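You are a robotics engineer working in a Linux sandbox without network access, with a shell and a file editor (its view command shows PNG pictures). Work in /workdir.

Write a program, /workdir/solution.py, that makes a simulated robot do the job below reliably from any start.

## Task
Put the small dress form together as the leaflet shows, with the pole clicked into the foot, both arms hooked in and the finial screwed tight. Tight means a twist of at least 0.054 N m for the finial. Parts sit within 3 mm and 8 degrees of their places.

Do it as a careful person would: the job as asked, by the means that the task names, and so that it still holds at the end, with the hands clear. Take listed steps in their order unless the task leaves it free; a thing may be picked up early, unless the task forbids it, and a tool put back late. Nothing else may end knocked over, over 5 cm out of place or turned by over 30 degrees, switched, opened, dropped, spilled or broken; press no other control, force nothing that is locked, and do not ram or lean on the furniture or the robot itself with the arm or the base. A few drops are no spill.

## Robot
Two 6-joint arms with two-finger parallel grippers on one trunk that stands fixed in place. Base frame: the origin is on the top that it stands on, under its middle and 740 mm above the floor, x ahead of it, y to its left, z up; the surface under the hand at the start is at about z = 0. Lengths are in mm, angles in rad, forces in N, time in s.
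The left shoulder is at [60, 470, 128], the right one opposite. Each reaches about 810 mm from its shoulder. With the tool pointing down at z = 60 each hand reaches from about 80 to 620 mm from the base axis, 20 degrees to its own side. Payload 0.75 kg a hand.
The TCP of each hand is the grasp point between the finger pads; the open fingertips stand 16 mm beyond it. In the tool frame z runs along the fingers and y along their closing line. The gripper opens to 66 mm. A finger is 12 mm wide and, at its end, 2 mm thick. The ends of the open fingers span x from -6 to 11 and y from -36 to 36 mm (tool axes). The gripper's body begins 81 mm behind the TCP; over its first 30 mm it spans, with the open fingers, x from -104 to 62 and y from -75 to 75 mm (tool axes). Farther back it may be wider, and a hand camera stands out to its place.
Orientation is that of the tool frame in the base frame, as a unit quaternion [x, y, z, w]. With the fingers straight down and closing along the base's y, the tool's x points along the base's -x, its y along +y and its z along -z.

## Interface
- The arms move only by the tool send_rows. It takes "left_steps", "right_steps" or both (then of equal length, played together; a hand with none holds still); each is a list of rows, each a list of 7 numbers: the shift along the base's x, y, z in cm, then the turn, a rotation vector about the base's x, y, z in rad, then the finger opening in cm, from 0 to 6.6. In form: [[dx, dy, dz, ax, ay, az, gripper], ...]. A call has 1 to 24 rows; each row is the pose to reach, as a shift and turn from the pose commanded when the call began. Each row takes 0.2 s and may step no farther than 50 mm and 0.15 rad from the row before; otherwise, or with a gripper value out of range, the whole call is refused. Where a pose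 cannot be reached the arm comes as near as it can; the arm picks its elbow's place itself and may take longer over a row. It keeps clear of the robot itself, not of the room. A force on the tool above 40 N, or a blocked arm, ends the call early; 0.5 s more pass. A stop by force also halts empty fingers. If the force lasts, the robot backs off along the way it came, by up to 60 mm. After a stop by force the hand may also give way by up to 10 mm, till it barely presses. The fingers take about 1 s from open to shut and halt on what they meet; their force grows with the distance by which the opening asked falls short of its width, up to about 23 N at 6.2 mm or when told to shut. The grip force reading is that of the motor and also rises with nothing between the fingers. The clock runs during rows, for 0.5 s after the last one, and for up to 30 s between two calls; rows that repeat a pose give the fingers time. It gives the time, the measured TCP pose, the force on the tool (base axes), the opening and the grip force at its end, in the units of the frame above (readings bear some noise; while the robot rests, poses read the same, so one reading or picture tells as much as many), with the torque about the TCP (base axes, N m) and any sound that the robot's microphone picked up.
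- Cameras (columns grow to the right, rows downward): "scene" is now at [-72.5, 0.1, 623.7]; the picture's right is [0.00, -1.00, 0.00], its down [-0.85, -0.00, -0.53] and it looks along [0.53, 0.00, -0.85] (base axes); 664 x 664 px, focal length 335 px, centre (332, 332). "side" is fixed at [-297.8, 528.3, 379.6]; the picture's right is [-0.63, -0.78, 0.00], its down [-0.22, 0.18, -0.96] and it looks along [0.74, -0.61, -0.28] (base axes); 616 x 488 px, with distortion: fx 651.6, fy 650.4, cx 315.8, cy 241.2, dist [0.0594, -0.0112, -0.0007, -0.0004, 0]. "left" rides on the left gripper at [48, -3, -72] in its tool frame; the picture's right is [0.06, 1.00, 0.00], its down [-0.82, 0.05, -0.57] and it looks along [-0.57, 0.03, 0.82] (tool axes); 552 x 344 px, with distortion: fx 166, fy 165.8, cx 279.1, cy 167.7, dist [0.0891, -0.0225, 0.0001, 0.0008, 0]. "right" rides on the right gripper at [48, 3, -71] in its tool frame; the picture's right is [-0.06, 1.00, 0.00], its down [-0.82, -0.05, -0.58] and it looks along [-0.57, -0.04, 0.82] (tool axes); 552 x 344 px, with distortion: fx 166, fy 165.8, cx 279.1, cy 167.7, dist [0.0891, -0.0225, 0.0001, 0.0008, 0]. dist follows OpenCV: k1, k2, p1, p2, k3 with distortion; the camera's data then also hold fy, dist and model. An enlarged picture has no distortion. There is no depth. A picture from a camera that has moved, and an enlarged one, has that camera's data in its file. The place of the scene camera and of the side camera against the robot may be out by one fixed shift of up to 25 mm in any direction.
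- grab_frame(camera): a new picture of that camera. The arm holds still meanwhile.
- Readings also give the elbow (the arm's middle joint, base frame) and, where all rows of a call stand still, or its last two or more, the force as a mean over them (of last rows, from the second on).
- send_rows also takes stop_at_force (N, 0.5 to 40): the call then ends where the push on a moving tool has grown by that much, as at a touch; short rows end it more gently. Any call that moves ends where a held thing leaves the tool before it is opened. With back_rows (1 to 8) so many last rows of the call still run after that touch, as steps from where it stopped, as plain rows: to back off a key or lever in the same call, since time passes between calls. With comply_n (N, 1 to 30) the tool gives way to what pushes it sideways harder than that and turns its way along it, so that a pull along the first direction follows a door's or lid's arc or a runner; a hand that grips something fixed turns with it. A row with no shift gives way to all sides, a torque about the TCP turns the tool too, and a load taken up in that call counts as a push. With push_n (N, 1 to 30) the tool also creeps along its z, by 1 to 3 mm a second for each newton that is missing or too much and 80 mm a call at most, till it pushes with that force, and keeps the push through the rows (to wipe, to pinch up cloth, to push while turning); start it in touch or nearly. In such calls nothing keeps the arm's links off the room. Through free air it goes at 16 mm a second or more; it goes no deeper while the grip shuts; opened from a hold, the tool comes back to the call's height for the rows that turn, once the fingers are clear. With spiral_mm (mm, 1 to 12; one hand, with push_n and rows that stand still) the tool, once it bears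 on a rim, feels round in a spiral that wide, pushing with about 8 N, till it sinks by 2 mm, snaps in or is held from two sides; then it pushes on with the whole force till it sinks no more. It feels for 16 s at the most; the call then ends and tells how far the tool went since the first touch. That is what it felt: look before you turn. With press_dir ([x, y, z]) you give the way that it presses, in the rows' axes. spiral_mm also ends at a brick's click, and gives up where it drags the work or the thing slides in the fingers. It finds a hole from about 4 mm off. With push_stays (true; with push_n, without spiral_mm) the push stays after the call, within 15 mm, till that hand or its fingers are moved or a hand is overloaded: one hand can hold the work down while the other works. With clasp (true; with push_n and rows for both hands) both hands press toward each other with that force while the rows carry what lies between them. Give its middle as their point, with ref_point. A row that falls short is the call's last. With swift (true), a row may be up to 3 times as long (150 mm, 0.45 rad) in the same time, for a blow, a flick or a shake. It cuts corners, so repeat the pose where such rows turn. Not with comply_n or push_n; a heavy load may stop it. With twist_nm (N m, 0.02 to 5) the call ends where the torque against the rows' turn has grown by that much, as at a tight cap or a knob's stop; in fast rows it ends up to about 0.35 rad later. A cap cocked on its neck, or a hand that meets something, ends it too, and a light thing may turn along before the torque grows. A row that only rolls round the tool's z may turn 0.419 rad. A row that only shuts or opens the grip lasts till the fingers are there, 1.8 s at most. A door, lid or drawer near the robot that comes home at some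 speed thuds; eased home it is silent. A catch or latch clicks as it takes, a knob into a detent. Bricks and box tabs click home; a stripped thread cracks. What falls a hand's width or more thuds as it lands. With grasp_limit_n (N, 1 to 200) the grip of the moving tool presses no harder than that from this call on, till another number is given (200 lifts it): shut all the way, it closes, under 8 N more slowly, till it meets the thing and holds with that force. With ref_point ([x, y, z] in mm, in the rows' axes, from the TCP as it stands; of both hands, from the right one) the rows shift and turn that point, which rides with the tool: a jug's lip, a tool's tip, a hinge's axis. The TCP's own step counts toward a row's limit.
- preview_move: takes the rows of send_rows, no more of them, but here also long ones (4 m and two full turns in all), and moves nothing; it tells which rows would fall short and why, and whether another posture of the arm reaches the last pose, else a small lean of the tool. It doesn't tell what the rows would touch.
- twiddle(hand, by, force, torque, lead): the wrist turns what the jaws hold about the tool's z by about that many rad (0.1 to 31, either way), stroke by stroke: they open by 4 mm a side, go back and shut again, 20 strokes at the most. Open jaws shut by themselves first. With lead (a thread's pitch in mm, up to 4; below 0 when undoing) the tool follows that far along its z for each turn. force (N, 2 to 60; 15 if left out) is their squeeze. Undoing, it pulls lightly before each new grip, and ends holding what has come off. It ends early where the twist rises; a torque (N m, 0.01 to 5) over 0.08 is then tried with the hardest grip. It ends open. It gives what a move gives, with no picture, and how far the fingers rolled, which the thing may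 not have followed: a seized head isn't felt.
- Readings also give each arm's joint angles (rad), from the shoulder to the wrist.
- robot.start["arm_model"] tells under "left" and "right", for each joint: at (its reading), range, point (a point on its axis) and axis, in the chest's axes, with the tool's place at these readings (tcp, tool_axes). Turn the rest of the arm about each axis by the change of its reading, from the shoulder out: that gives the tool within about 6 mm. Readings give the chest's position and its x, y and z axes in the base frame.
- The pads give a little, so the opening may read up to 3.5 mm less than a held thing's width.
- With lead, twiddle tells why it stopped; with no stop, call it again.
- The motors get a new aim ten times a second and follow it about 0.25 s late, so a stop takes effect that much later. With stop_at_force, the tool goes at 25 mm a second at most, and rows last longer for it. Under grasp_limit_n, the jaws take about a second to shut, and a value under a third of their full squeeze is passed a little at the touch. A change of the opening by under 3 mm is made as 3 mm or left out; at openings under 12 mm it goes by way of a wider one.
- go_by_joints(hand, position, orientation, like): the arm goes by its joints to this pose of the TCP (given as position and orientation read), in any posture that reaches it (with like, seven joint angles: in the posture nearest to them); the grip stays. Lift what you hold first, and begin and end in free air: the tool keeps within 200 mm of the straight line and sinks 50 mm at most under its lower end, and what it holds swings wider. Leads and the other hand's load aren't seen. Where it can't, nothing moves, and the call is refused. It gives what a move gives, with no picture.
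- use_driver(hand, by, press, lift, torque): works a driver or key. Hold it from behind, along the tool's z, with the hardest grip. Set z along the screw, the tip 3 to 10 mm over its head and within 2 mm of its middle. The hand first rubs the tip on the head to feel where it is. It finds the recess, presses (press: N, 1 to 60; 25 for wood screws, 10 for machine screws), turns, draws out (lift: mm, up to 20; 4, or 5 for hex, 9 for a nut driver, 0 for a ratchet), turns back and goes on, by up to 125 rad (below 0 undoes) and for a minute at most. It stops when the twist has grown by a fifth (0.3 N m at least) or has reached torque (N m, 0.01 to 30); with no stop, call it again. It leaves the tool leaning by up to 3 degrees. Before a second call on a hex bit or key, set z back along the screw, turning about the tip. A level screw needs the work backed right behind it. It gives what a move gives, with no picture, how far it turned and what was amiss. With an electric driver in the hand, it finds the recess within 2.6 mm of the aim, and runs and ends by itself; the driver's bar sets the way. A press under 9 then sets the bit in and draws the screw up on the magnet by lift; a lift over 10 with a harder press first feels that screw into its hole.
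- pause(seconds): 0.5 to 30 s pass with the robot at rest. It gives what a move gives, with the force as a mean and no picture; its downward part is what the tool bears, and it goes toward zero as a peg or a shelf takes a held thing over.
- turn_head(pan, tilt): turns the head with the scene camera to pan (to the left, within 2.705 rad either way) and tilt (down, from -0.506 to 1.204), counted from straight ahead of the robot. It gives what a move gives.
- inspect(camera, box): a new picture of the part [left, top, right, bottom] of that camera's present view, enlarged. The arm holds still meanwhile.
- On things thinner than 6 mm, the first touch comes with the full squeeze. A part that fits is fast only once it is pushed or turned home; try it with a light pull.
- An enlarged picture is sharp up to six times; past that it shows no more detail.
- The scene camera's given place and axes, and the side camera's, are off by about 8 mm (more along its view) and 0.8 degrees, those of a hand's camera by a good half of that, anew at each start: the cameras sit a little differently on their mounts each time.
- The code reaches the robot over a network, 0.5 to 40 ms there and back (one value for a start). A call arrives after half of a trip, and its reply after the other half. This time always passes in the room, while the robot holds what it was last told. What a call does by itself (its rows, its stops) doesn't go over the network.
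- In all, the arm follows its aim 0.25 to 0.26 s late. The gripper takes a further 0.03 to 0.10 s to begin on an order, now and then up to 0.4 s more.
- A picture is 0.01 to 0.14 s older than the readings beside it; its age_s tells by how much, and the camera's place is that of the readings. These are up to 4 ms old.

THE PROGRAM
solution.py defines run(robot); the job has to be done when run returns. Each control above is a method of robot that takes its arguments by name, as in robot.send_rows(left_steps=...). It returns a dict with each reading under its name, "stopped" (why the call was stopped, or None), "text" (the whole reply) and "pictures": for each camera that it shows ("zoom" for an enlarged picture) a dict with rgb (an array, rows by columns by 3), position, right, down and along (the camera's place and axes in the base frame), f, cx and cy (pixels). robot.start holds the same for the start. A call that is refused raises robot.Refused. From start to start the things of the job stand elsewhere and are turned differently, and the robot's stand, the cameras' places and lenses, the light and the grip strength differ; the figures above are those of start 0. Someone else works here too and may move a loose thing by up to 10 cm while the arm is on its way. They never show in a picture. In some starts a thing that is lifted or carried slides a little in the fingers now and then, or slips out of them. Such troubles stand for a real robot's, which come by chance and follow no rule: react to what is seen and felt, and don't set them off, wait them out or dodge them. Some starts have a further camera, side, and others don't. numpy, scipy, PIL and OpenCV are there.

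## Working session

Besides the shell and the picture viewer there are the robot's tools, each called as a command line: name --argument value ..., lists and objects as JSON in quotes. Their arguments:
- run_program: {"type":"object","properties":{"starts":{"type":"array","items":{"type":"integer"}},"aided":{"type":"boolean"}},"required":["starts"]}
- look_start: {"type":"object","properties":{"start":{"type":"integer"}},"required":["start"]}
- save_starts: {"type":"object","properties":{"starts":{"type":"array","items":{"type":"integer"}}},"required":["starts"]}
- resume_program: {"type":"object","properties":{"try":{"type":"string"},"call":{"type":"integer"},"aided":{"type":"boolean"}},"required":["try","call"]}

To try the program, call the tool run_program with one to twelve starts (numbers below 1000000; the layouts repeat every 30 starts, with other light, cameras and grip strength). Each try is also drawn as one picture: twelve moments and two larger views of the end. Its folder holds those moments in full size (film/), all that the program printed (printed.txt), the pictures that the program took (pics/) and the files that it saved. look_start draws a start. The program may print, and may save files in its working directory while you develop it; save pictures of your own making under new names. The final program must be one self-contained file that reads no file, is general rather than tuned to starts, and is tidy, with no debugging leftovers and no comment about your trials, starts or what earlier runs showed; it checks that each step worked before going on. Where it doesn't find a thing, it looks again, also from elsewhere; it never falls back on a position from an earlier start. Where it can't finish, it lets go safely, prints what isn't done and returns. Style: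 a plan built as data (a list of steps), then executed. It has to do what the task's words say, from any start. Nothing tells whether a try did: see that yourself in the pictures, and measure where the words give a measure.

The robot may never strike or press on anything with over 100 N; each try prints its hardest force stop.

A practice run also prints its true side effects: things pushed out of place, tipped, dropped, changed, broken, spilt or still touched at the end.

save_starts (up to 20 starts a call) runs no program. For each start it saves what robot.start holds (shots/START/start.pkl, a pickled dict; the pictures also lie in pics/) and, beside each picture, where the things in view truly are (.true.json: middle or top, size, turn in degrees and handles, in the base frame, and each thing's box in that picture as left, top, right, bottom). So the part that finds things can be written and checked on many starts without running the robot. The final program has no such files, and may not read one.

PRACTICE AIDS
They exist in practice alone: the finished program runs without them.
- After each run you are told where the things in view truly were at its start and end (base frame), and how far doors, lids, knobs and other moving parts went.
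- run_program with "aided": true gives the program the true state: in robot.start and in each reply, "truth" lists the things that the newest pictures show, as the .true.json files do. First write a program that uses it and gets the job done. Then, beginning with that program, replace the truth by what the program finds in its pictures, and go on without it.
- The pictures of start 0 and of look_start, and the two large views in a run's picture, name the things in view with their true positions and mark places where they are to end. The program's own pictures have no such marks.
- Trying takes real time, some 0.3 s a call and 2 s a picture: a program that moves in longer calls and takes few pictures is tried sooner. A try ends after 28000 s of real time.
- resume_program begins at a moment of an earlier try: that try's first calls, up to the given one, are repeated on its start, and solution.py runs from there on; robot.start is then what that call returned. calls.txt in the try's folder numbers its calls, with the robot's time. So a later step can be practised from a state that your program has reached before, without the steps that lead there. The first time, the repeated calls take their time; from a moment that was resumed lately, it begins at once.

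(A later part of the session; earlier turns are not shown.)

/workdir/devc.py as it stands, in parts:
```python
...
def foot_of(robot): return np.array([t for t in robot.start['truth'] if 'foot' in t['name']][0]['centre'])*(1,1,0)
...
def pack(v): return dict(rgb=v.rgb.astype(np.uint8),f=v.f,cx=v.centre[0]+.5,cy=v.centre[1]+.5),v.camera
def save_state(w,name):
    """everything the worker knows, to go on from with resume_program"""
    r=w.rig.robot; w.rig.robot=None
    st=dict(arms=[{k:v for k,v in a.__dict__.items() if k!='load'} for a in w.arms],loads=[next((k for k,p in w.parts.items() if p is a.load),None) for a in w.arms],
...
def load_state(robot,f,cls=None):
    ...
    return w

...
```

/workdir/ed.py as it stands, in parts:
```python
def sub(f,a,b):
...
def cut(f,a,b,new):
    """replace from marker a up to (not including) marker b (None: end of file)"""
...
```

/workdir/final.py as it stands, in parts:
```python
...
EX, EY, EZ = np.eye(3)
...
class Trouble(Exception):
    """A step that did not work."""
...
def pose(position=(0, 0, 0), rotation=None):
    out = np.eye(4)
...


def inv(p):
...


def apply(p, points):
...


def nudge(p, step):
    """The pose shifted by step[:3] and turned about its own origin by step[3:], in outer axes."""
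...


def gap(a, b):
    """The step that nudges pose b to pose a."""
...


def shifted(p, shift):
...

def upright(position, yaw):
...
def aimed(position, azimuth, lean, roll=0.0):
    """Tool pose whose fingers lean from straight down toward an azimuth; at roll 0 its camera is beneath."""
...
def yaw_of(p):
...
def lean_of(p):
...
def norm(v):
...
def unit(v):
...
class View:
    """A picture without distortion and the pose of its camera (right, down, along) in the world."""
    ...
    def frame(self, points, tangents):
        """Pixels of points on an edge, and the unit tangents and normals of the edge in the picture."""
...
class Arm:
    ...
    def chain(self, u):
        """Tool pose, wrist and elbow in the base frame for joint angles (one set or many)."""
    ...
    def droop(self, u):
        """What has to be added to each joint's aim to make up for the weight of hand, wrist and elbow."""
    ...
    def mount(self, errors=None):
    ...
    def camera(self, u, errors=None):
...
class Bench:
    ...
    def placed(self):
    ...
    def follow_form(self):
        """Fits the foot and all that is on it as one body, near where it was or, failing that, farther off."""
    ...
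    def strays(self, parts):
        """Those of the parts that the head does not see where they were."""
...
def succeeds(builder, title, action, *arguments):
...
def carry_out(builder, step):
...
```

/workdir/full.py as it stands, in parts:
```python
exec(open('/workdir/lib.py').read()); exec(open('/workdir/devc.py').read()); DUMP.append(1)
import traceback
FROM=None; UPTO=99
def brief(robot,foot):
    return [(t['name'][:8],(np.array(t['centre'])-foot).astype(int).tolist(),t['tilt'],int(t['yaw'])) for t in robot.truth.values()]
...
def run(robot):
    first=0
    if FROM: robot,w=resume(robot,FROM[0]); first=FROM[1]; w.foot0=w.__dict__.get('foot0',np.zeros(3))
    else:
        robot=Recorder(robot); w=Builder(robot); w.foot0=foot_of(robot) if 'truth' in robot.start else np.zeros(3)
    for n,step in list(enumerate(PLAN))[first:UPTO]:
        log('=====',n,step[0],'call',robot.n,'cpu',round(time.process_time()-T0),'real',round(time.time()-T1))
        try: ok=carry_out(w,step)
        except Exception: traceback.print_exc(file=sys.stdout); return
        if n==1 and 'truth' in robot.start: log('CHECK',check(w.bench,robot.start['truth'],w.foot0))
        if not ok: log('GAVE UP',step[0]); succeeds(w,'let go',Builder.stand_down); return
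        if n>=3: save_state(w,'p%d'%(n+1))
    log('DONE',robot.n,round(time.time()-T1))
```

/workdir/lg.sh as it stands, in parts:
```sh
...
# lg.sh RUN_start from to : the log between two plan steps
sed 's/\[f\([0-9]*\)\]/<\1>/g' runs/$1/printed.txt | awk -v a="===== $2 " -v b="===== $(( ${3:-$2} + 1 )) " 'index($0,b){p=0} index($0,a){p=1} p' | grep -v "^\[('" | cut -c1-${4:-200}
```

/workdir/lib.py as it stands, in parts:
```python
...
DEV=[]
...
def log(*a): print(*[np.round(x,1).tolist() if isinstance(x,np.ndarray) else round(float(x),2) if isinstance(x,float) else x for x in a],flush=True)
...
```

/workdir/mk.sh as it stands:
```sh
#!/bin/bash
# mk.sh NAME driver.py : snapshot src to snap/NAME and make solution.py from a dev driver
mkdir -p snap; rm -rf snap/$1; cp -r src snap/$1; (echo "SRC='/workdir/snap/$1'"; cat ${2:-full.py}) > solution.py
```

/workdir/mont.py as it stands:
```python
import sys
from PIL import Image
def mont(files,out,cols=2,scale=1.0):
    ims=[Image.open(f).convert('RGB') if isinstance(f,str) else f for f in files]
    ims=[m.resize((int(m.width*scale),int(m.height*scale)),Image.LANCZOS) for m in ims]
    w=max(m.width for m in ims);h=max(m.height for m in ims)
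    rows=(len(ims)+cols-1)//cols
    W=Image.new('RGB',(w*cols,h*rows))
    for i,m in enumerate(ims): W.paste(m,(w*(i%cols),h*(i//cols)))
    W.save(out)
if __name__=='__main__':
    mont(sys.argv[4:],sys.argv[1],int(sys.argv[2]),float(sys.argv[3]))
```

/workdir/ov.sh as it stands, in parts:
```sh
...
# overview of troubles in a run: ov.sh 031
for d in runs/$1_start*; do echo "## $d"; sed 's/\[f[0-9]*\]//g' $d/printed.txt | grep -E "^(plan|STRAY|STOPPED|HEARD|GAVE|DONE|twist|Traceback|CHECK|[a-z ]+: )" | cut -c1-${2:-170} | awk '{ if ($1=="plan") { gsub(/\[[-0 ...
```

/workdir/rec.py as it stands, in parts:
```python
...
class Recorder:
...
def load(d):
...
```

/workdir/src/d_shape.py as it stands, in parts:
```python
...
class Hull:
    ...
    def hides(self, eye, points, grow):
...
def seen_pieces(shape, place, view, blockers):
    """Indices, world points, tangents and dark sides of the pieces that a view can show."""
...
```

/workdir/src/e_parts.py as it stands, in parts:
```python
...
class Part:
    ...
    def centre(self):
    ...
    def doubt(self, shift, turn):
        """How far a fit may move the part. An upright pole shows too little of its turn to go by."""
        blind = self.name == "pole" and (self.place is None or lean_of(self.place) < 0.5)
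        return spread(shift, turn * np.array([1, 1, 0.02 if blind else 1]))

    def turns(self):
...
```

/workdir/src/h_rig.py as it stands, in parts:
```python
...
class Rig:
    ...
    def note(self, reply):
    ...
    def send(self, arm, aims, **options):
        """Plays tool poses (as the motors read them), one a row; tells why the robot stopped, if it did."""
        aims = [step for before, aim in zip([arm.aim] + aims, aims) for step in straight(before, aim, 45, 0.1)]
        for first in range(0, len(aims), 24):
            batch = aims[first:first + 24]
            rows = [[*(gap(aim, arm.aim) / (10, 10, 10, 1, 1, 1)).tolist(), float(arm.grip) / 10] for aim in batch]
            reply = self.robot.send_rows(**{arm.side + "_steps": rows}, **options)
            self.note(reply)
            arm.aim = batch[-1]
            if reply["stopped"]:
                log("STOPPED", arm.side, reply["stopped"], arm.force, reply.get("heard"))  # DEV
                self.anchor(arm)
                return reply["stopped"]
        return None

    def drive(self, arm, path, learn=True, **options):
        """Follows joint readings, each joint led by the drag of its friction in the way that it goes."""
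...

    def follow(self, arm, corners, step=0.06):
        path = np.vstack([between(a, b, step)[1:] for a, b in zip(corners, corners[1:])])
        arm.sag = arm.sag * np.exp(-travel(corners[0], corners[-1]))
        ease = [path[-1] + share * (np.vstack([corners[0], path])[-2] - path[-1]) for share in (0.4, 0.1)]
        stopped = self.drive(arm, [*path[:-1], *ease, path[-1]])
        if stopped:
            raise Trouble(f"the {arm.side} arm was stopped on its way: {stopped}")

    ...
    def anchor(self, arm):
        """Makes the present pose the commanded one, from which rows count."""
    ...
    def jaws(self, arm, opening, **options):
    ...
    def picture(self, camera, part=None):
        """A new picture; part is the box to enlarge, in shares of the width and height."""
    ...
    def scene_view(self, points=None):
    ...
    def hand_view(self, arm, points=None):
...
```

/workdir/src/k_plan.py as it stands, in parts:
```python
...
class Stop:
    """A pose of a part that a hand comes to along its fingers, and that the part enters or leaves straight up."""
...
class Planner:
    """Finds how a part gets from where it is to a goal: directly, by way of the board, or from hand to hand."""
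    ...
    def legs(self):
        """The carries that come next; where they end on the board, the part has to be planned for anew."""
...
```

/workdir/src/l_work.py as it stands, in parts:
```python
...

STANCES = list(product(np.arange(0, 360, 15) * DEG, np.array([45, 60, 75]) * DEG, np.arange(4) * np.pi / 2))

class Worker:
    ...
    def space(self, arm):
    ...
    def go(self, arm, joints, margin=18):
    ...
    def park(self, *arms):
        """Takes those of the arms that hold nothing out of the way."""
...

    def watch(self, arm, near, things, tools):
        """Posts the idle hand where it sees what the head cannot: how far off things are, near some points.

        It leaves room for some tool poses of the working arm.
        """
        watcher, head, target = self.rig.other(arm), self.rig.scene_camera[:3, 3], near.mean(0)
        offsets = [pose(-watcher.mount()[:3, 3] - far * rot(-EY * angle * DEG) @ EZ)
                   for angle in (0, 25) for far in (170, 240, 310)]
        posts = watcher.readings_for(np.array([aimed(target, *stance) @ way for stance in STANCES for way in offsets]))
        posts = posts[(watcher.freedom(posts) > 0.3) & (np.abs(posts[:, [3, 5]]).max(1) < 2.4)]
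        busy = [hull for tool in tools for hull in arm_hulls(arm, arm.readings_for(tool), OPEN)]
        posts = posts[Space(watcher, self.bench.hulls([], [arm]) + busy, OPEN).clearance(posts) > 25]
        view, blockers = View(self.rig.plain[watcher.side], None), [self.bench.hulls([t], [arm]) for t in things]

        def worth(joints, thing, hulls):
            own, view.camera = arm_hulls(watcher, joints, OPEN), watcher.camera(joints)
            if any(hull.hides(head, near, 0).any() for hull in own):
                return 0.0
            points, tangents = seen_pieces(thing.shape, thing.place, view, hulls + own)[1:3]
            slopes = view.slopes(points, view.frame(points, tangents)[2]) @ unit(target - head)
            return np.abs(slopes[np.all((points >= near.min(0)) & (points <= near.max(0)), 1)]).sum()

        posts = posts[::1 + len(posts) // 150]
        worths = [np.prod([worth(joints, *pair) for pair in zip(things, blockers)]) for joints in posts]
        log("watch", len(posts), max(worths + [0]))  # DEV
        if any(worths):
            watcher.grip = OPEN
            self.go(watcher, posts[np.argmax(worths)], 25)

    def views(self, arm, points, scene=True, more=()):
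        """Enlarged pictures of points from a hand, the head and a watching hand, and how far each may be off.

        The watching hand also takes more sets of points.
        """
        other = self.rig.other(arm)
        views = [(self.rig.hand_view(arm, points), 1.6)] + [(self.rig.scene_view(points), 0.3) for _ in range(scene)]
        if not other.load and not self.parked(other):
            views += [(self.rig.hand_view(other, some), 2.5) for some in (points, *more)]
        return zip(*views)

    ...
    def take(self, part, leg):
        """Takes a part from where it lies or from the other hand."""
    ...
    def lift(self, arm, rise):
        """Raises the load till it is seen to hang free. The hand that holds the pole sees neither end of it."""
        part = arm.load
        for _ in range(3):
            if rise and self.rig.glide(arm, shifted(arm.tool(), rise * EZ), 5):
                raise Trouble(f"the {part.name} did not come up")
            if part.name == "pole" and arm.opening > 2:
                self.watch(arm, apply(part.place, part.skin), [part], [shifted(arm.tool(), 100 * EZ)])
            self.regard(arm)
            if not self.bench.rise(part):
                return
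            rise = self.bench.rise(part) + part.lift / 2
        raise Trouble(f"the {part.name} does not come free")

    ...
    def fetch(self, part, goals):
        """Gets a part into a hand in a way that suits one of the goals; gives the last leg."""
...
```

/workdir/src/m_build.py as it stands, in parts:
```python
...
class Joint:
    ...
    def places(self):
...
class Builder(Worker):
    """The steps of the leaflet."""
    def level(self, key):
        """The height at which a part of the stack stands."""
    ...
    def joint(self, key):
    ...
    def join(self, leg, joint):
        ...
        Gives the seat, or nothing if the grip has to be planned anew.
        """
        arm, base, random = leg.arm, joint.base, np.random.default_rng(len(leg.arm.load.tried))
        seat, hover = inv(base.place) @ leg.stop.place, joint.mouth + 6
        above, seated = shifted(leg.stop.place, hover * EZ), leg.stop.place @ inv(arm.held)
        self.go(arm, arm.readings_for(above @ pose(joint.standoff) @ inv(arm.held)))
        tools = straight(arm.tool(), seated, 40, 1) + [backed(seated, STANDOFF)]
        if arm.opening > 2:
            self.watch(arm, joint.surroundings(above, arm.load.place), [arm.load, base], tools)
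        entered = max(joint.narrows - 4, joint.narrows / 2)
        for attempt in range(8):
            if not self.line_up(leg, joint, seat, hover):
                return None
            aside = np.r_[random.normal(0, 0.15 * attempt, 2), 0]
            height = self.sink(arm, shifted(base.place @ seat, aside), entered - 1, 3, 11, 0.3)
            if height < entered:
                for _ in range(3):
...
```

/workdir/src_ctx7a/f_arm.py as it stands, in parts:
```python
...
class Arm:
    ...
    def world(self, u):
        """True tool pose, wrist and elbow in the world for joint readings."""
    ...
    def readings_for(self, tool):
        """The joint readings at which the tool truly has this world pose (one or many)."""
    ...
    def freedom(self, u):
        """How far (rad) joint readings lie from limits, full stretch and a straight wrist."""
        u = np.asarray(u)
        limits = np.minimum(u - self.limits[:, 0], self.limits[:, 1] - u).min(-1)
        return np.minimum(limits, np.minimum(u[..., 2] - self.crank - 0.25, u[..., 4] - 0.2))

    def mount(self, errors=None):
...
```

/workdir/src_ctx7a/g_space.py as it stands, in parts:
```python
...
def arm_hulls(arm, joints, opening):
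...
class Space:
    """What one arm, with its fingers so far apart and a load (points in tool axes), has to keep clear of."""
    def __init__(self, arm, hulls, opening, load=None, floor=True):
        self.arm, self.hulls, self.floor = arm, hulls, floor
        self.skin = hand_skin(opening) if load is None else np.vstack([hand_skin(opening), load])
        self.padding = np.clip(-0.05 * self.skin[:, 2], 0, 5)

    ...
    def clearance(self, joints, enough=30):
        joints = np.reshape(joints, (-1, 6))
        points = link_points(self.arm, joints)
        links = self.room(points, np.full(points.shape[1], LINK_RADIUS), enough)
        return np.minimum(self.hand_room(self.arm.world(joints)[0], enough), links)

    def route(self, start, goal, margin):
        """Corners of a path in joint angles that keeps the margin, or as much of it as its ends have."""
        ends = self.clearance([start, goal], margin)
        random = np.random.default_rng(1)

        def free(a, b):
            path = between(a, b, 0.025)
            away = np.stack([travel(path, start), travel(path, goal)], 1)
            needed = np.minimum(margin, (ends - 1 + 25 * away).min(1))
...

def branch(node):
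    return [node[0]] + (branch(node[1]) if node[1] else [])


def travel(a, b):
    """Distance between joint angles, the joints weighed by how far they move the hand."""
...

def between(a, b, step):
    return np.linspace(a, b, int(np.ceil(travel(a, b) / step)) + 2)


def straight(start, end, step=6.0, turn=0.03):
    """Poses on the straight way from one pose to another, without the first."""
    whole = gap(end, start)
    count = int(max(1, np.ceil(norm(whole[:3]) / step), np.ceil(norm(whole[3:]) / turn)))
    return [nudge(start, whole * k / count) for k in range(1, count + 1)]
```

View /workdir/m1.png

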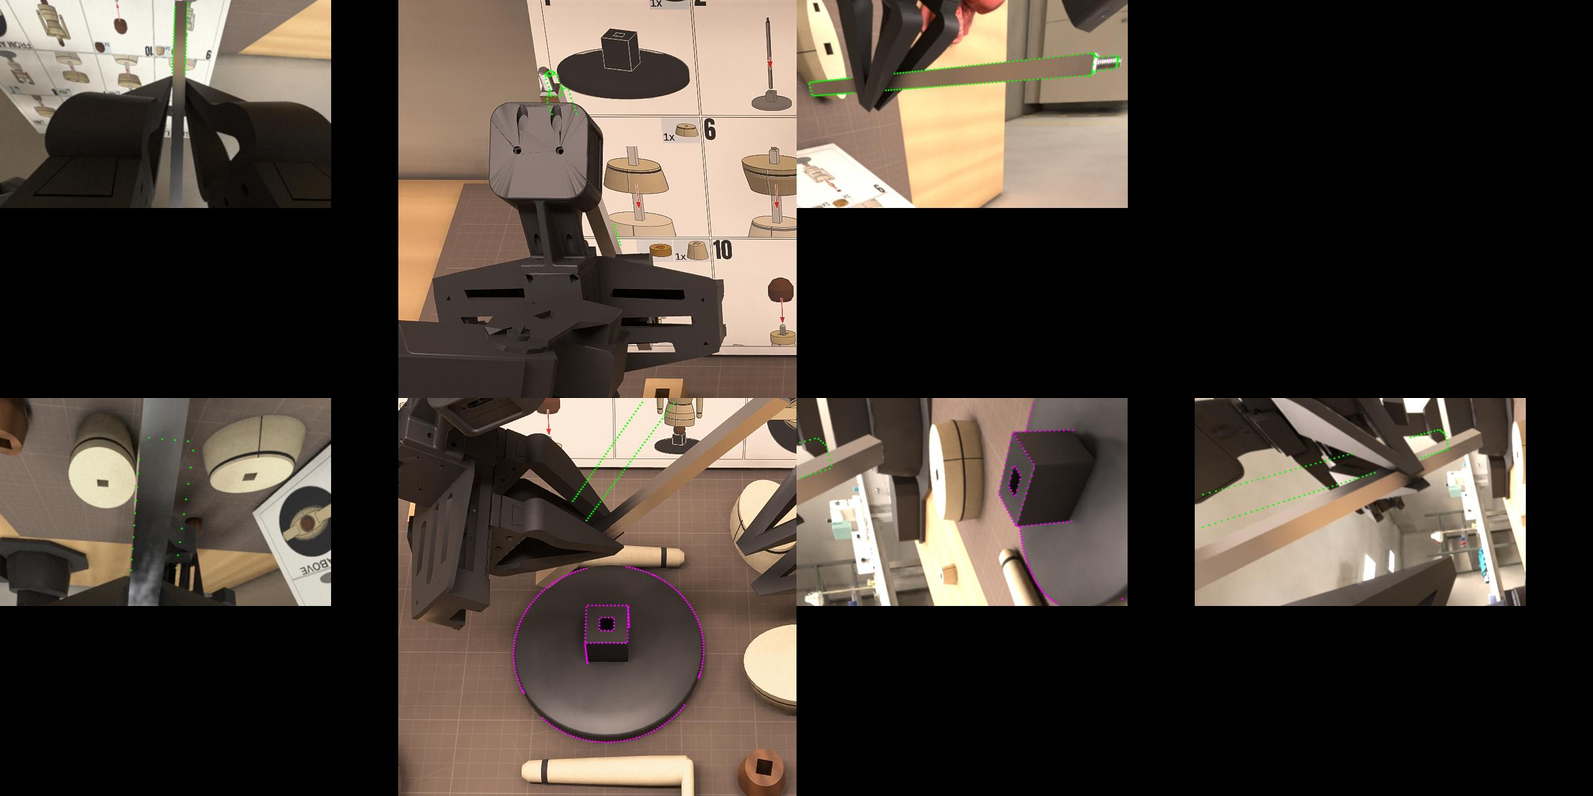

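```bash
cd /workdir
cat > e1.py <<'EOF'
from ed import *
cut('g_space.py','    def route(self','def branch(','''    def arches(self, start, goal):
        """Paths that rise, go across and sink: first with the tool turning about the vertical, then by the joints."""
        first, last = (self.arm.world(joints)[0] for joints in (start, goal))
        top, yaw = max(first[2, 3], last[2, 3]), yaw_of(last @ inv(first))
        for turn in (yaw, yaw - np.sign(yaw) * 2 * np.pi, None):
            for share, over in ((1, 0), (1, 30), (0.5, 0), (0.5, 30), (1, 70), (0, 30), (0.5, 70), (1, 130)):
                up, down = (shifted(p, k * (top + over - p[2, 3]) * EZ) for p, k in ((first, share), (last, 1)))
                count = 1 if turn is None else int(2 + norm(gap(down, up)[:3]) / 15 + abs(turn) / 0.07)
                rest = gap(nudge(down, np.r_[0, 0, 0, 0, 0, -(turn or 0)]), up)
                across = [nudge(nudge(up, k * rest), np.r_[0, 0, 0, 0, 0, k * (turn or 0)])
                          for k in np.linspace(0, 1, count + 1)[1:]]
                path = self.arm.readings_for(np.array(straight(first, up, 15) + across + straight(down, last, 15)))
                path = np.vstack([start, path])
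                if self.arm.freedom(path[1:]).min() > 0.03 and np.sum(np.abs(np.diff(path, axis=0)).max(1) > 0.6) <= (turn is None):
                    yield path

    def route(self, start, goal, margin):
        """Corners of a path in joint angles that keeps the margin, or as much of it as its ends have."""
        ends = self.clearance([start, goal], margin)

        def free(*corners):
            path = paced(corners, 0.025)
            away = np.stack([travel(path, start), travel(path, goal)], 1)
            needed = np.minimum(margin, (ends - 1 + 25 * away).min(1))
            return all(np.all(self.clearance(path[k::6], margin) >= needed[k::6]) for k in (3, 0, 5, 2, 4, 1)
                       if k < len(path))

        if not self.loaded and free(start, goal):
            return [start, goal]
        for path in self.arches(start, goal):
            if free(*path):
                return path
        log("DETOUR", self.arm.side, self.loaded)  # DEV
        trail, corners = self.detour(start, goal, free), [0]
        while corners[-1] < len(trail) - 1:
            at = corners[-1]
            corners.append(next(k for k in range(len(trail) - 1, at, -1) if k == at + 1 or free(trail[at], trail[k])))
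        trail = [trail[k] for k in corners]
        for share, k in product((0.5, 0.5, 0.3, 0.2), range(1, len(trail) - 1)):
            nearer = trail[k] + share * ((trail[k - 1] + trail[k + 1]) / 2 - trail[k])
            trail[k] = nearer if free(trail[k - 1], nearer, trail[k + 1]) else trail[k]
        return trail

    def detour(self, start, goal, free):
        """Grows random trees of free steps from both ends till they meet."""
        trees, random = [[(start, None)], [(goal, None)]], np.random.default_rng(1)
        for attempt in range(400):
            grown, other = trees[attempt % 2], trees[1 - attempt % 2]
            target = start + random.uniform(-0.2, 1.2) * (goal - start) + random.normal(0, 0.15 + attempt / 300, 6)
            target[1] -= random.uniform(0, 0.4)
            node = min(grown, key=lambda n: travel(n[0], target))
            target = node[0] + (target - node[0]) * min(1, random.uniform(0.1, 0.8) / travel(node[0], target))
            if self.arm.freedom(target) > 0.03 and free(node[0], target):
                grown.append((target, node))
                for node in sorted(other, key=lambda n: travel(n[0], target))[:2] + other[:1]:
                    if free(target, node[0]):
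                        return (branch(grown[-1])[::-1] + branch(node))[::1 if attempt % 2 == 0 else -1]
        raise Trouble(f"no clear way for the {self.arm.side} arm")


''')
cut('g_space.py','def between(','def straight(','''def paced(corners, step):
    """Joint angles at even steps along a path, both ends among them."""
    corners = np.array(corners)
    marks = np.r_[0, np.cumsum(travel(corners[1:], corners[:-1]) + 1e-9)]
    stops = np.linspace(0, marks[-1], int(np.ceil(marks[-1] / step)) + 2)
    return np.stack([np.interp(stops, marks, column) for column in corners.T], 1)


''')
sub('g_space.py','self.arm, self.hulls, self.floor = arm, hulls, floor','self.arm, self.hulls, self.floor, self.loaded = arm, hulls, floor, load is not None')
sub('g_space.py','''                path = np.vstack([start, path])
                if self.arm.freedom(path[1:]).min() > 0.03 and np.sum(np.abs(np.diff(path, axis=0)).max(1) > 0.6) <= (turn is None):
                    yield path
''','''                jumps = np.sum(np.abs(np.diff([start, *path], axis=0)).max(1) > 0.6)
                if self.arm.freedom(path).min() > 0.03 and jumps <= (turn is None):
                    yield [start, *path]
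''')
sub('h_rig.py','''    def follow(self, arm, corners, step=0.06):
        path = np.vstack([between(a, b, step)[1:] for a, b in zip(corners, corners[1:])])
''','''    def follow(self, arm, corners):
        path = paced(corners, 0.045 if arm.load else 0.06)
''')
sub('h_rig.py','''(np.vstack([corners[0], path])[-2] - path[-1])''','(path[-2] - path[-1])')
sub('h_rig.py','[*path[:-1], *ease, path[-1]]','[*path[1:-1], *ease, path[-1]]')
sub('h_rig.py','''            if reply["stopped"]:
                log("STOPPED", arm.side, reply["stopped"], arm.force, reply.get("heard"))  # DEV
                self.anchor(arm)
                return reply["stopped"]
''','''            stopped = reply["stopped"] or next((name for name in reply if "out of reach" in name), None)
            if stopped:
                log("STOPPED", arm.side, stopped, arm.force, reply.get("heard"))  # DEV
                self.anchor(arm)
                return stopped
''')
sub('f_arm.py','''        """How far (rad) joint readings lie from limits, full stretch and a straight wrist."""
        u = np.asarray(u)
        limits = np.minimum(u - self.limits[:, 0], self.limits[:, 1] - u).min(-1)
        return np.minimum(limits, np.minimum(u[..., 2] - self.crank - 0.25, u[..., 4] - 0.2))
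''','''        """How far (rad) joint readings lie from limits, full stretch, a tight fold and a straight wrist."""
        u = np.asarray(u)
        limits = np.minimum(u - self.limits[:, 0], self.limits[:, 1] - u).min(-1)
        return np.min([limits, u[..., 2] - self.crank - 0.25, 2.5 * (2.82 - u[..., 2]), u[..., 4] - 0.2], 0)
''')
sub('e_parts.py','''        """How far a fit may move the part. An upright pole shows too little of its turn to go by."""
        blind = self.name == "pole" and (self.place is None or lean_of(self.place) < 0.5)
''','''        """How far a fit may move the part. Upright, pole and finial show too little of their turn to go by."""
        blind = self.name in ("pole", "finial") and (self.place is None or lean_of(self.place) < 0.5)
''')
EOF
python3 e1.py; grep -n "between(" src/*.py; python3 build.py
python3 - <<'EOF'
s=open('/workdir/full.py').read()
s=s.replace("import traceback\n","import traceback\nquiet()\n").replace("log('DONE',robot.n,round(time.time()-T1))","log('DONE',robot.n,round(time.time()-T1)); loud('DONE')").replace("log('GAVE UP',step[0]);","log('GAVE UP',step[0]); loud('GAVE UP',step[0]);").replace("traceback.print_exc(file=sys.stdout); return","log(traceback.format_exc()); loud(traceback.format_exc()[-600:]); return")
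open('/workdir/full.py','w').write(s)
open('/workdir/devc.py','a').write('''
import builtins
loud=builtins.print
def quiet():
    """send all printing to log.txt"""
    global print
    f=open('log.txt','w')
    def print(*a,**k): k.pop('flush',None); k.pop('file',None); builtins.print(*a,**k,file=f,flush=True)
''')
EOF
sed -i 's#runs/$1/printed.txt#$(ls runs/$1/log.txt runs/$1/printed.txt 2>/dev/null | head -1)#' lg.sh; sed -i 's#$d/printed.txt#$(ls $d/log.txt $d/printed.txt 2>/dev/null | head -1)#; s/STRAY|/STRAY|DETOUR|DROP|/' ov.sh; sed -n 1,30p t_find.py
```

```text
2366 lines
exec(open('/workdir/lib.py').read()); exec(open('/workdir/devc.py').read())
class FakeRig:
    def __init__(s,d):
        V,s.truth,s.foot,J,fb=pickle.load(open(d+'/v.pkl','rb'))
        s.V=[View(*v) for v in V]; R=Replay(d)
        s.arms=[Arm(x,R.start) for x in('left','right')]
        for a,j in zip(s.arms,J): a.joints=j; a.first_base=fb
        s.n=0
    def scene_view(s,points=None):
        s.n+=1
        if points is None: return s.V[0]
        if s.n==2: return s.V[1]
        if s.n<=6: return s.V[s.n-1]
        c=[v for v in s.V[6:]+s.V[2:6] if v.sees(points).all()]
        return c[0] if c else max(s.V[2:],key=lambda v:v.sees(points).mean())
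ims=[]
for st in sys.argv[1:]:
    DEV=[[]]
    rig=FakeRig('runs/015_start'+st); b=Bench(rig); b.furnish(); t=time.time()
    f=b.find_pole_in_holder(); print(st,'pole',round(f.share,2),round(time.time()-t,1)); b.search()
    print(st,round(time.time()-t,1),'s',rig.n,'pics',check(b,rig.truth,rig.foot))
    for F in DEV[1:]: print('   ',sorted([(float(round(f.share,2)),n[:6],*f.place[:2,3].round().astype(int).tolist()) for f,n in F if f.share>.35],reverse=True))
    v=rig.V[0]; im=None
    for p in b.parts.values():
        if p.place is not None: im=overlay(v,p.shape,p.place,im=im)
    ims.append(Image.fromarray(im).crop((200,380,1130,1000)))
mont(ims,'m1.png',2,.8)
```

```bash
cd /workdir; cat > off.py <<'EOF'
# offline helpers: state(f) gives a Builder with a dummy robot
exec(open('/workdir/lib.py').read()); exec(open('/workdir/devc.py').read())
class Dummy:
    class Refused(Exception): pass
def state(f):
    w=load_state(Dummy(),f)
    return w
def home(w):
    for a in w.arms: a.joints=w.homes[a]
EOF
cat > t_route2.py <<'EOF'
exec(open('/workdir/off.py').read())
keys={4:'pole',6:'stem',7:'hip',8:'waist',9:'chest',10:'shoulder',11:'first arm',13:'neck',14:'plate',15:'finial'}
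for run in sys.argv[1:]:
    print(run)
    for n,k in keys.items():
        if not os.path.exists('runs/%s/p%d.state'%(run,n)): continue
        w=state('%s/p%d'%(run,n)); home(w); part=w.parts[k]; w.parts['foot'].fitted=True
        if part.place is None: continue
        j=w.joint(k); legs=Planner(w.bench,part,[Stop(p,j.mouth+12,'goal') for p in j.places()]).legs()
        out=[]
        for i,leg in enumerate(legs):
            home(w); a=leg.arm; a.load=part; a.held=inv(leg.grip); a.opening=leg.width
            a.joints=a.readings_for(shifted(part.place,part.lift*EZ*(i==0))@leg.grip)
            goal=leg.stop.place
            if leg.stop.kind=='goal': goal=shifted(goal,(j.mouth+6)*EZ)@pose(j.standoff)
            if leg.stop.kind=='lying': goal=shifted(goal,35*EZ)
            t=time.time(); P=paced(w.space(a).route(a.joints,a.readings_for(goal@leg.grip),18),.045); T=a.world(P)[0]@a.held
            out.append('%s rows %d tilt %.0f top %.0f %.1fs'%(leg.stop.kind,len(P),max(np.arccos(np.clip(T[:,:3,2]@T[0,:3,2],-1,1)))/DEG,T[:,2,3].max(),time.time()-t))
            part.place=leg.stop.place; a.load=None
        print('  ',k,out,flush=True)
EOF
(python3 t_route2.py 032_start13 032_start20 032_start5 > /tmp/p1.txt 2>&1 & python3 t_route2.py 032_start8 031_start7 >/tmp/p2.txt 2>&1; wait); cat /tmp/p1.txt /tmp/p2.txt
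```

```text
032_start13
   pole ['goal rows 41 tilt 0 top 170 0.0s']
032_start20
   pole ['goal rows 39 tilt 0 top 170 0.0s']
   stem ['goal rows 69 tilt 0 top 301 0.0s']
   hip ['goal rows 50 tilt 0 top 301 0.0s']
   waist ['goal rows 50 tilt 0 top 301 0.0s']
   chest ['goal rows 32 tilt 0 top 298 0.0s']
   shoulder ['goal rows 54 tilt 0 top 301 0.0s']
032_start5
   pole ['goal rows 39 tilt 0 top 129 0.0s']
   stem ['goal rows 29 tilt 0 top 300 0.0s']
   hip ['goal rows 60 tilt 0 top 301 0.0s']
   waist ['goal rows 46 tilt 0 top 301 0.0s']
   chest ['goal rows 45 tilt 0 top 301 0.0s']
   shoulder ['goal rows 41 tilt 29 top 340 0.1s']
DETOUR left True
DETOUR right True
   first arm ['air rows 23 tilt 49 top 374 0.2s', 'goal rows 13 tilt 41 top 374 0.2s']
   neck ['goal rows 33 tilt 0 top 301 0.0s']
   plate ['goal rows 36 tilt 0 top 301 0.0s']
   finial ['goal rows 55 tilt 0 top 301 0.0s']
032_start8
   pole ['goal rows 40 tilt 1 top 130 0.0s']
   stem ['goal rows 26 tilt 0 top 301 0.0s']
   hip ['goal rows 33 tilt 0 top 301 0.0s']
   waist ['goal rows 47 tilt 0 top 271 0.0s']
   chest ['goal rows 52 tilt 0 top 301 0.0s']
   shoulder ['goal rows 37 tilt 0 top 271 0.0s']
DETOUR right True
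DETOUR left True
   first arm ['air rows 34 tilt 97 top 327 0.2s', 'goal rows 25 tilt 81 top 327 0.2s']
   neck ['goal rows 32 tilt 1 top 301 0.0s']
   plate ['goal rows 60 tilt 0 top 301 0.0s']
   finial ['goal rows 51 tilt 0 top 301 0.0s']
031_start7
   pole ['goal rows 47 tilt 0 top 229 0.0s']
   stem ['goal rows 59 tilt 0 top 270 0.0s']
   hip ['goal rows 53 tilt 0 top 301 0.0s']
   waist ['goal rows 33 tilt 0 top 275 0.1s']
   chest ['goal rows 42 tilt 0 top 301 0.0s']
   shoulder ['goal rows 49 tilt 0 top 301 0.0s']
DETOUR left True
   first arm ['air rows 23 tilt 80 top 259 0.0s', 'goal rows 34 tilt 121 top 341 0.1s']
   neck ['goal rows 60 tilt 0 top 301 0.0s']
   plate ['goal rows 28 tilt 0 top 301 0.0s']
   finial ['goal rows 38 tilt 0 top 271 0.0s']
```

```bash
cd /workdir; python3 - <<'EOF'
from rec import *
L=load('runs/032_start20')
for t in L[527][2]['truth']:
    if 'should' in t['name'] or 'padded' in t['name'] or 'pole' in t['name']: print(t)
print([ (n,L[n][0],L[n][1].get('camera'),L[n][1].get('box')) for n in range(531,556) if L[n][0] in('inspect','grab_frame')])
EOF
ls runs/032_start20/pics | sed -n 195,222p | tr '\n' ' '; du -sh runs; df -h /workdir | tail -1
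```

```text
{'name': 'shoulder block', 'centre': [326.0, 116.0, 28.0], 'size': [88.0, 56.0, 27.0], 'yaw': 139.0, 'tilt': 172, 'foot_top_z': [9.0, 48.0]}
{'name': 'padded arm', 'centre': [231.0, -43.0, 17.0], 'size': [43.0, 19.0, 111.0], 'yaw': 0.0, 'tilt': 88, 'foot_top_z': [6.0, 29.0]}
{'name': 'padded arm', 'centre': [417.0, -39.0, 17.0], 'size': [43.0, 19.0, 111.0], 'yaw': -179.0, 'tilt': 88, 'foot_top_z': [6.0, 29.0]}
{'name': 'square pole', 'centre': [331.0, -41.0, 138.0], 'size': [9.0, 9.0, 228.0], 'yaw': 179.0, 'tilt': 0, 'foot_top_z': [24.0, 253.0]}
[(533, 'grab_frame', 'scene', None), (534, 'inspect', 'scene', [357.0642879391705, 281.3501309728706, 502.9592540506751, 427.2450970843752]), (535, 'inspect', 'scene', [188.36384303817374, 284.5897610125892, 328.11595611404044, 424.3418740884559]), (536, 'inspect', 'scene', [206.88231564254926, 215.60595765880888, 484.4664934570742, 493.1901354733338]), (537, 'inspect', 'scene', [288.3252962203178, 259.69204109134694, 398.9919628869844, 370.35870775801357]), (538, 'inspect', 'scene', [278.6870943910251, 307.26549913915676, 425.4007474000089, 453.9791521481406]), (539, 'inspect', 'scene', [283.6040779641405, 250.17107973207285, 410.6145821002935, 377.18158386822597]), (540, 'inspect', 'scene', [381.6948775812501, 302.6657935619554, 505.8457480718308, 426.8166640525361]), (541, 'inspect', 'scene', [217.15999716829452, 348.97462185644014, 332.66570083188685, 464.48032552003247]), (542, 'inspect', 'scene', [235.95671251632967, 275.395540851695, 346.62337918299636, 386.0622075183616]), (543, 'inspect', 'scene', [337.63914648587706, 332.7117598257187, 621.0914193504283, 616.1640326902699]), (544, 'inspect', 'scene', [73.15009695943188, 331.9238037487853, 349.29539834723533, 608.0691051365887]), (545, 'inspect', 'scene', [338.5229558904217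, 233.21014334614222, 548.5735536580574, 443.260741113778]), (546, 'inspect', 'scene', [141.17915064405506, 233.06836076223397, 347.1900692489139, 439.0792793670928]), (547, 'inspect', 'scene', [224.06076490167933, 281.4669577508803, 334.727431568346, 392.13362441754697]), (548, 'inspect', 'scene', [58.89138766681171, 485.54069177721027, 169.55805433347837, 596.207358443877]), (549, 'inspect', 'scene', [553.3333333333333, 510.9978184457064, 664.0, 621.6644851123731]), (551, 'inspect', 'left', [172.98500610170697, 38.05466434976508, 390.9584501634665, 173.8931874607167]), (552, 'inspect', 'scene', [223.82814928993943, 280.76090136757944, 334.4948159566061, 391.4275680342461])]
1119_zoom.json 1119_zoom.png 1120_zoom.json 1120_zoom.png 1132_zoom.json 1132_zoom.png 1133_zoom.json 1133_zoom.png 1137_zoom.json 1137_zoom.png 1138_zoom.json 1138_zoom.png 1142_zoom.json 1142_zoom.png 1147_zoom.json 1147_zoom.png 1148_zoom.json 1148_zoom.png 1150_zoom.json 1150_zoom.png 1151_zoom.json 1151_zoom.png 1160_zoom.json 1160_zoom.png 1161_zoom.json 1161_zoom.png 1165_zoom.json 1165_zoom.png 7.3G	runs
/dev/vda        252G  8.9G   73G  11% /
```

```bash
cd /workdir; cat > e1.py <<'EOF'
from ed import *
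sub('l_work.py','np.array([45, 60, 75]) * DEG, np.arange(4)','np.array([20, 45, 60, 75]) * DEG, np.arange(4)')
cut('l_work.py','    def watch(self','    def views(','''    def posts(self, watcher, near, things, tools):
        """Postures in which a hand sees what the head cannot, how far off things are, each with its worth."""
        other, head, target = self.rig.other(watcher), self.rig.scene_camera[:3, 3], near.mean(0)
        offsets = [pose(-watcher.mount()[:3, 3] - far * rot(-EY * angle * DEG) @ EZ)
                   for angle in (0, 25) for far in (170, 240, 310)]
        posts = watcher.readings_for(np.array([aimed(target, *stance) @ way for stance in STANCES for way in offsets]))
        posts = posts[(watcher.freedom(posts) > 0.3) & (np.abs(posts[:, [3, 5]]).max(1) < 2.4)]
        busy = [hull for tool in tools for hull in arm_hulls(other, other.readings_for(tool), OPEN)]
        posts = posts[Space(watcher, self.bench.hulls([], [other]) + busy, OPEN).clearance(posts) > 25]
        view = View(self.rig.plain[watcher.side], None)
        blockers = [self.bench.hulls([thing], [other]) for thing in things]
        for joints in posts[::1 + len(posts) // 150]:
            own, view.camera = arm_hulls(watcher, joints, OPEN), watcher.camera(joints)
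            worth = float(not any(hull.hides(head, near, 0).any() for hull in own))
            for thing, hulls in zip(things, blockers):
                points, tangents = seen_pieces(thing.shape, thing.place, view, hulls + own)[1:3]
                slopes = view.slopes(points, view.frame(points, tangents)[2]) @ unit(target - head)
                worth *= np.abs(slopes[np.all((points >= near.min(0)) & (points <= near.max(0)), 1)]).sum()
            yield worth, watcher, joints

    def watch(self, near, things, tools=()):
        """Posts an empty hand to watch things near some points, clear of these tool poses of the other; gives it."""
        posts = [post for arm in self.arms if not arm.load for post in self.posts(arm, near, things, tools)]
        worth, watcher, joints = max(posts, key=lambda post: post[0], default=(0, None, None))
        log("watch", len(posts), worth)  # DEV
        if not worth:
            return None
        watcher.grip = OPEN
        self.go(watcher, joints, 25)
        return watcher

''')
sub('l_work.py','self.watch(arm, apply(part.place','self.watch(apply(part.place')
sub('m_build.py','self.watch(arm, joint.surr','self.watch(joint.surr')
sub('g_space.py','''        joints = np.reshape(joints, (-1, 6))
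        points''','''        joints = np.reshape(joints, (-1, 6))
        if not len(joints):
            return np.zeros(0)
        points''')
EOF
python3 e1.py
cat > expd.py <<'EOF'
exec(open('/workdir/lib.py').read()); exec(open('/workdir/devc.py').read())
import traceback
quiet()
def run(robot):
    robot=Recorder(robot); w=Builder(robot); w.foot0=foot_of(robot); rig=w.rig
    rnd=np.random.default_rng(int(os.getcwd().split('start')[-1])+1000); no=int(os.getcwd().split('start')[-1])
    for step in PLAN[:4]: carry_out(w,step)
    order=['pole','stem','hip','waist','chest','shoulder','first arm','second arm','neck','plate','finial']
    real=[0,1,1,2,0,1,3,1,0,2,1,4][no%12]; dropped=[]
    base_fixed=list(w.bench.fixed)
    for i,key in enumerate(order):
      try:
        part=w.parts[key]
        if i<real:
            carry_out(w,(key,Builder.fit,key)); continue
        w.park(*w.arms); w.parts['foot'].fitted=True; w.bench.follow_form()
        if w.bench.strays([part]): log('moved',key); continue
        before=rig.picture('scene')
        fp=w.parts['foot'].place
        if key=='pole': goals=[Stop(fp@pose(16*EZ)@t,41,'goal') for t in part.turns()]; up=75
        elif 'arm' in key: goals=[Stop(upright((0,s*31,210),-s*np.pi/2),28,'goal') for s in ((-1,) if part.centre()[0]>0 else (1,))]; up=32
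        else: z=w.level(key); goals=[Stop(upright((*fp[:2,3],z),np.pi/2)@t,265-z,'goal') for t in part.turns()]; up=271-z
        if 'arm' in key and rnd.random()<.5:
            leg=Planner(w.bench,part,goals).legs()[0]; w.take(part,leg); goal=leg.stop.place
        else:
            leg=w.fetch(part,goals); goal=shifted(leg.stop.place,up*EZ)
        a=leg.arm; P=paced(w.space(a).route(a.joints,a.readings_for(goal@inv(a.held)),18),.045)
        k=int(min(len(P)-1,rnd.uniform(.1,1.15)*len(P)))
        if k>24: rig.drive(a,P[:k-8]); first=k-8
        else: first=0
        aims=[a.chain(j+a.droop(j))[0] for j in P[first:k+6]][-24:]; m=len(aims)-len(P[k:k+6])
        rows=[[*(gap(x,a.aim)/(10,10,10,1,1,1)).tolist(),0. if n<m else min(6.6,(a.opening+6)/10)] for n,x in enumerate(aims)]
        rows+= [rows[-1]]*min(4,24-len(rows))
        at=(a.world(P[k])[0]@a.held)
        try: rig.note(robot.send_rows(**{a.side+'_steps':rows})); a.aim=aims[-1]
        except robot.Refused as e: log('refused',e)
        a.grip=min(66,a.opening+14); rig.anchor(a); rig.jaws(a,66); a.load=None; part.place=None
        rig.note(robot.pause(seconds=3)); w.park(*w.arms)
        after=rig.picture('scene'); T=[t for t in robot.last['truth'] if part.name in t['name']]
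        known=[p.centre() for p in w.bench.placed() if p.name==part.name]+[d for n,d in dropped if n==part.name]
        T=[t for t in T if all(norm(t['centre']-w.foot0-c)>12 for c in known)]
        log('DROP',key,'%d/%d'%(k,len(P)),'from',apply(at,part.middle),'tilt',round(lean_of(at)/DEG),'->',[((t['centre']-w.foot0).tolist(),t['tilt'],t['foot_top_z']) for t in T])
        wide=[rig.scene_view(np.array([(x,y,0) for x in xs for y in ys])) for xs in ((MAP_X[0],-110),(-130,MAP_X[1])) for ys in ((MAP_Y[0],10),(-10,MAP_Y[1]))]
        rec=dict(key=key,before=before,after=after,truth=robot.last['truth'],wide=[pack(v) for v in wide],close=[],hand=[],t=T[:1])
        save_state(w,'d%d'%i)
        if T:
            c=T[0]['centre']-w.foot0; r=max(T[0]['size'])/2; dropped.append((part.name,c))
            rec['close']=[pack(rig.scene_view(c+box(*[(-q,q)]*2,(-20,20)).corners)) for q in (r+22,r+60)]
            part.place=pose(c,ON_SIDE[:3,:3] if r>50 else None)@pose(-part.middle)
            near=c+box((-r,r),(-r,r),(-20,20)).corners
            z=T[0]['foot_top_z']; w.bench.fixed.append(box((c[0]-r,c[0]+r),(c[1]-r,c[1]+r),(0,z[1])))
            blk=w.bench.fixed.pop(); ob=w.watch(near,[part])
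            if ob: rec['hand']=[pack(rig.hand_view(ob,c+box(*[(-q,q)]*2,(-20,20)).corners)) for q in (r+20,)]; rec['ob']=(ob.side,ob.joints)
            w.park(*w.arms); part.place=None
            if r>50: blk=box((c[0]-r*.6,c[0]+r*.6),(c[1]-r*.6,c[1]+r*.6),(0,z[1]))
            w.bench.fixed.append(blk)
        rec['nfixed']=len(base_fixed); pickle.dump(rec,open('d%d.pkl'%i,'wb'))
      except (Trouble,robot.Refused) as e:
        log('skip',key,e); succeeds(w,'clear',Builder.recover)
        for a in w.arms:
            if a.load: succeeds(w,'aside',Builder.stand_down)
      except Exception: log(traceback.format_exc()); loud(traceback.format_exc()[-500:])
def trouble_hook(w,step): pass
EOF
./mk.sh 033 expd.py
```

```text
(no output)
```

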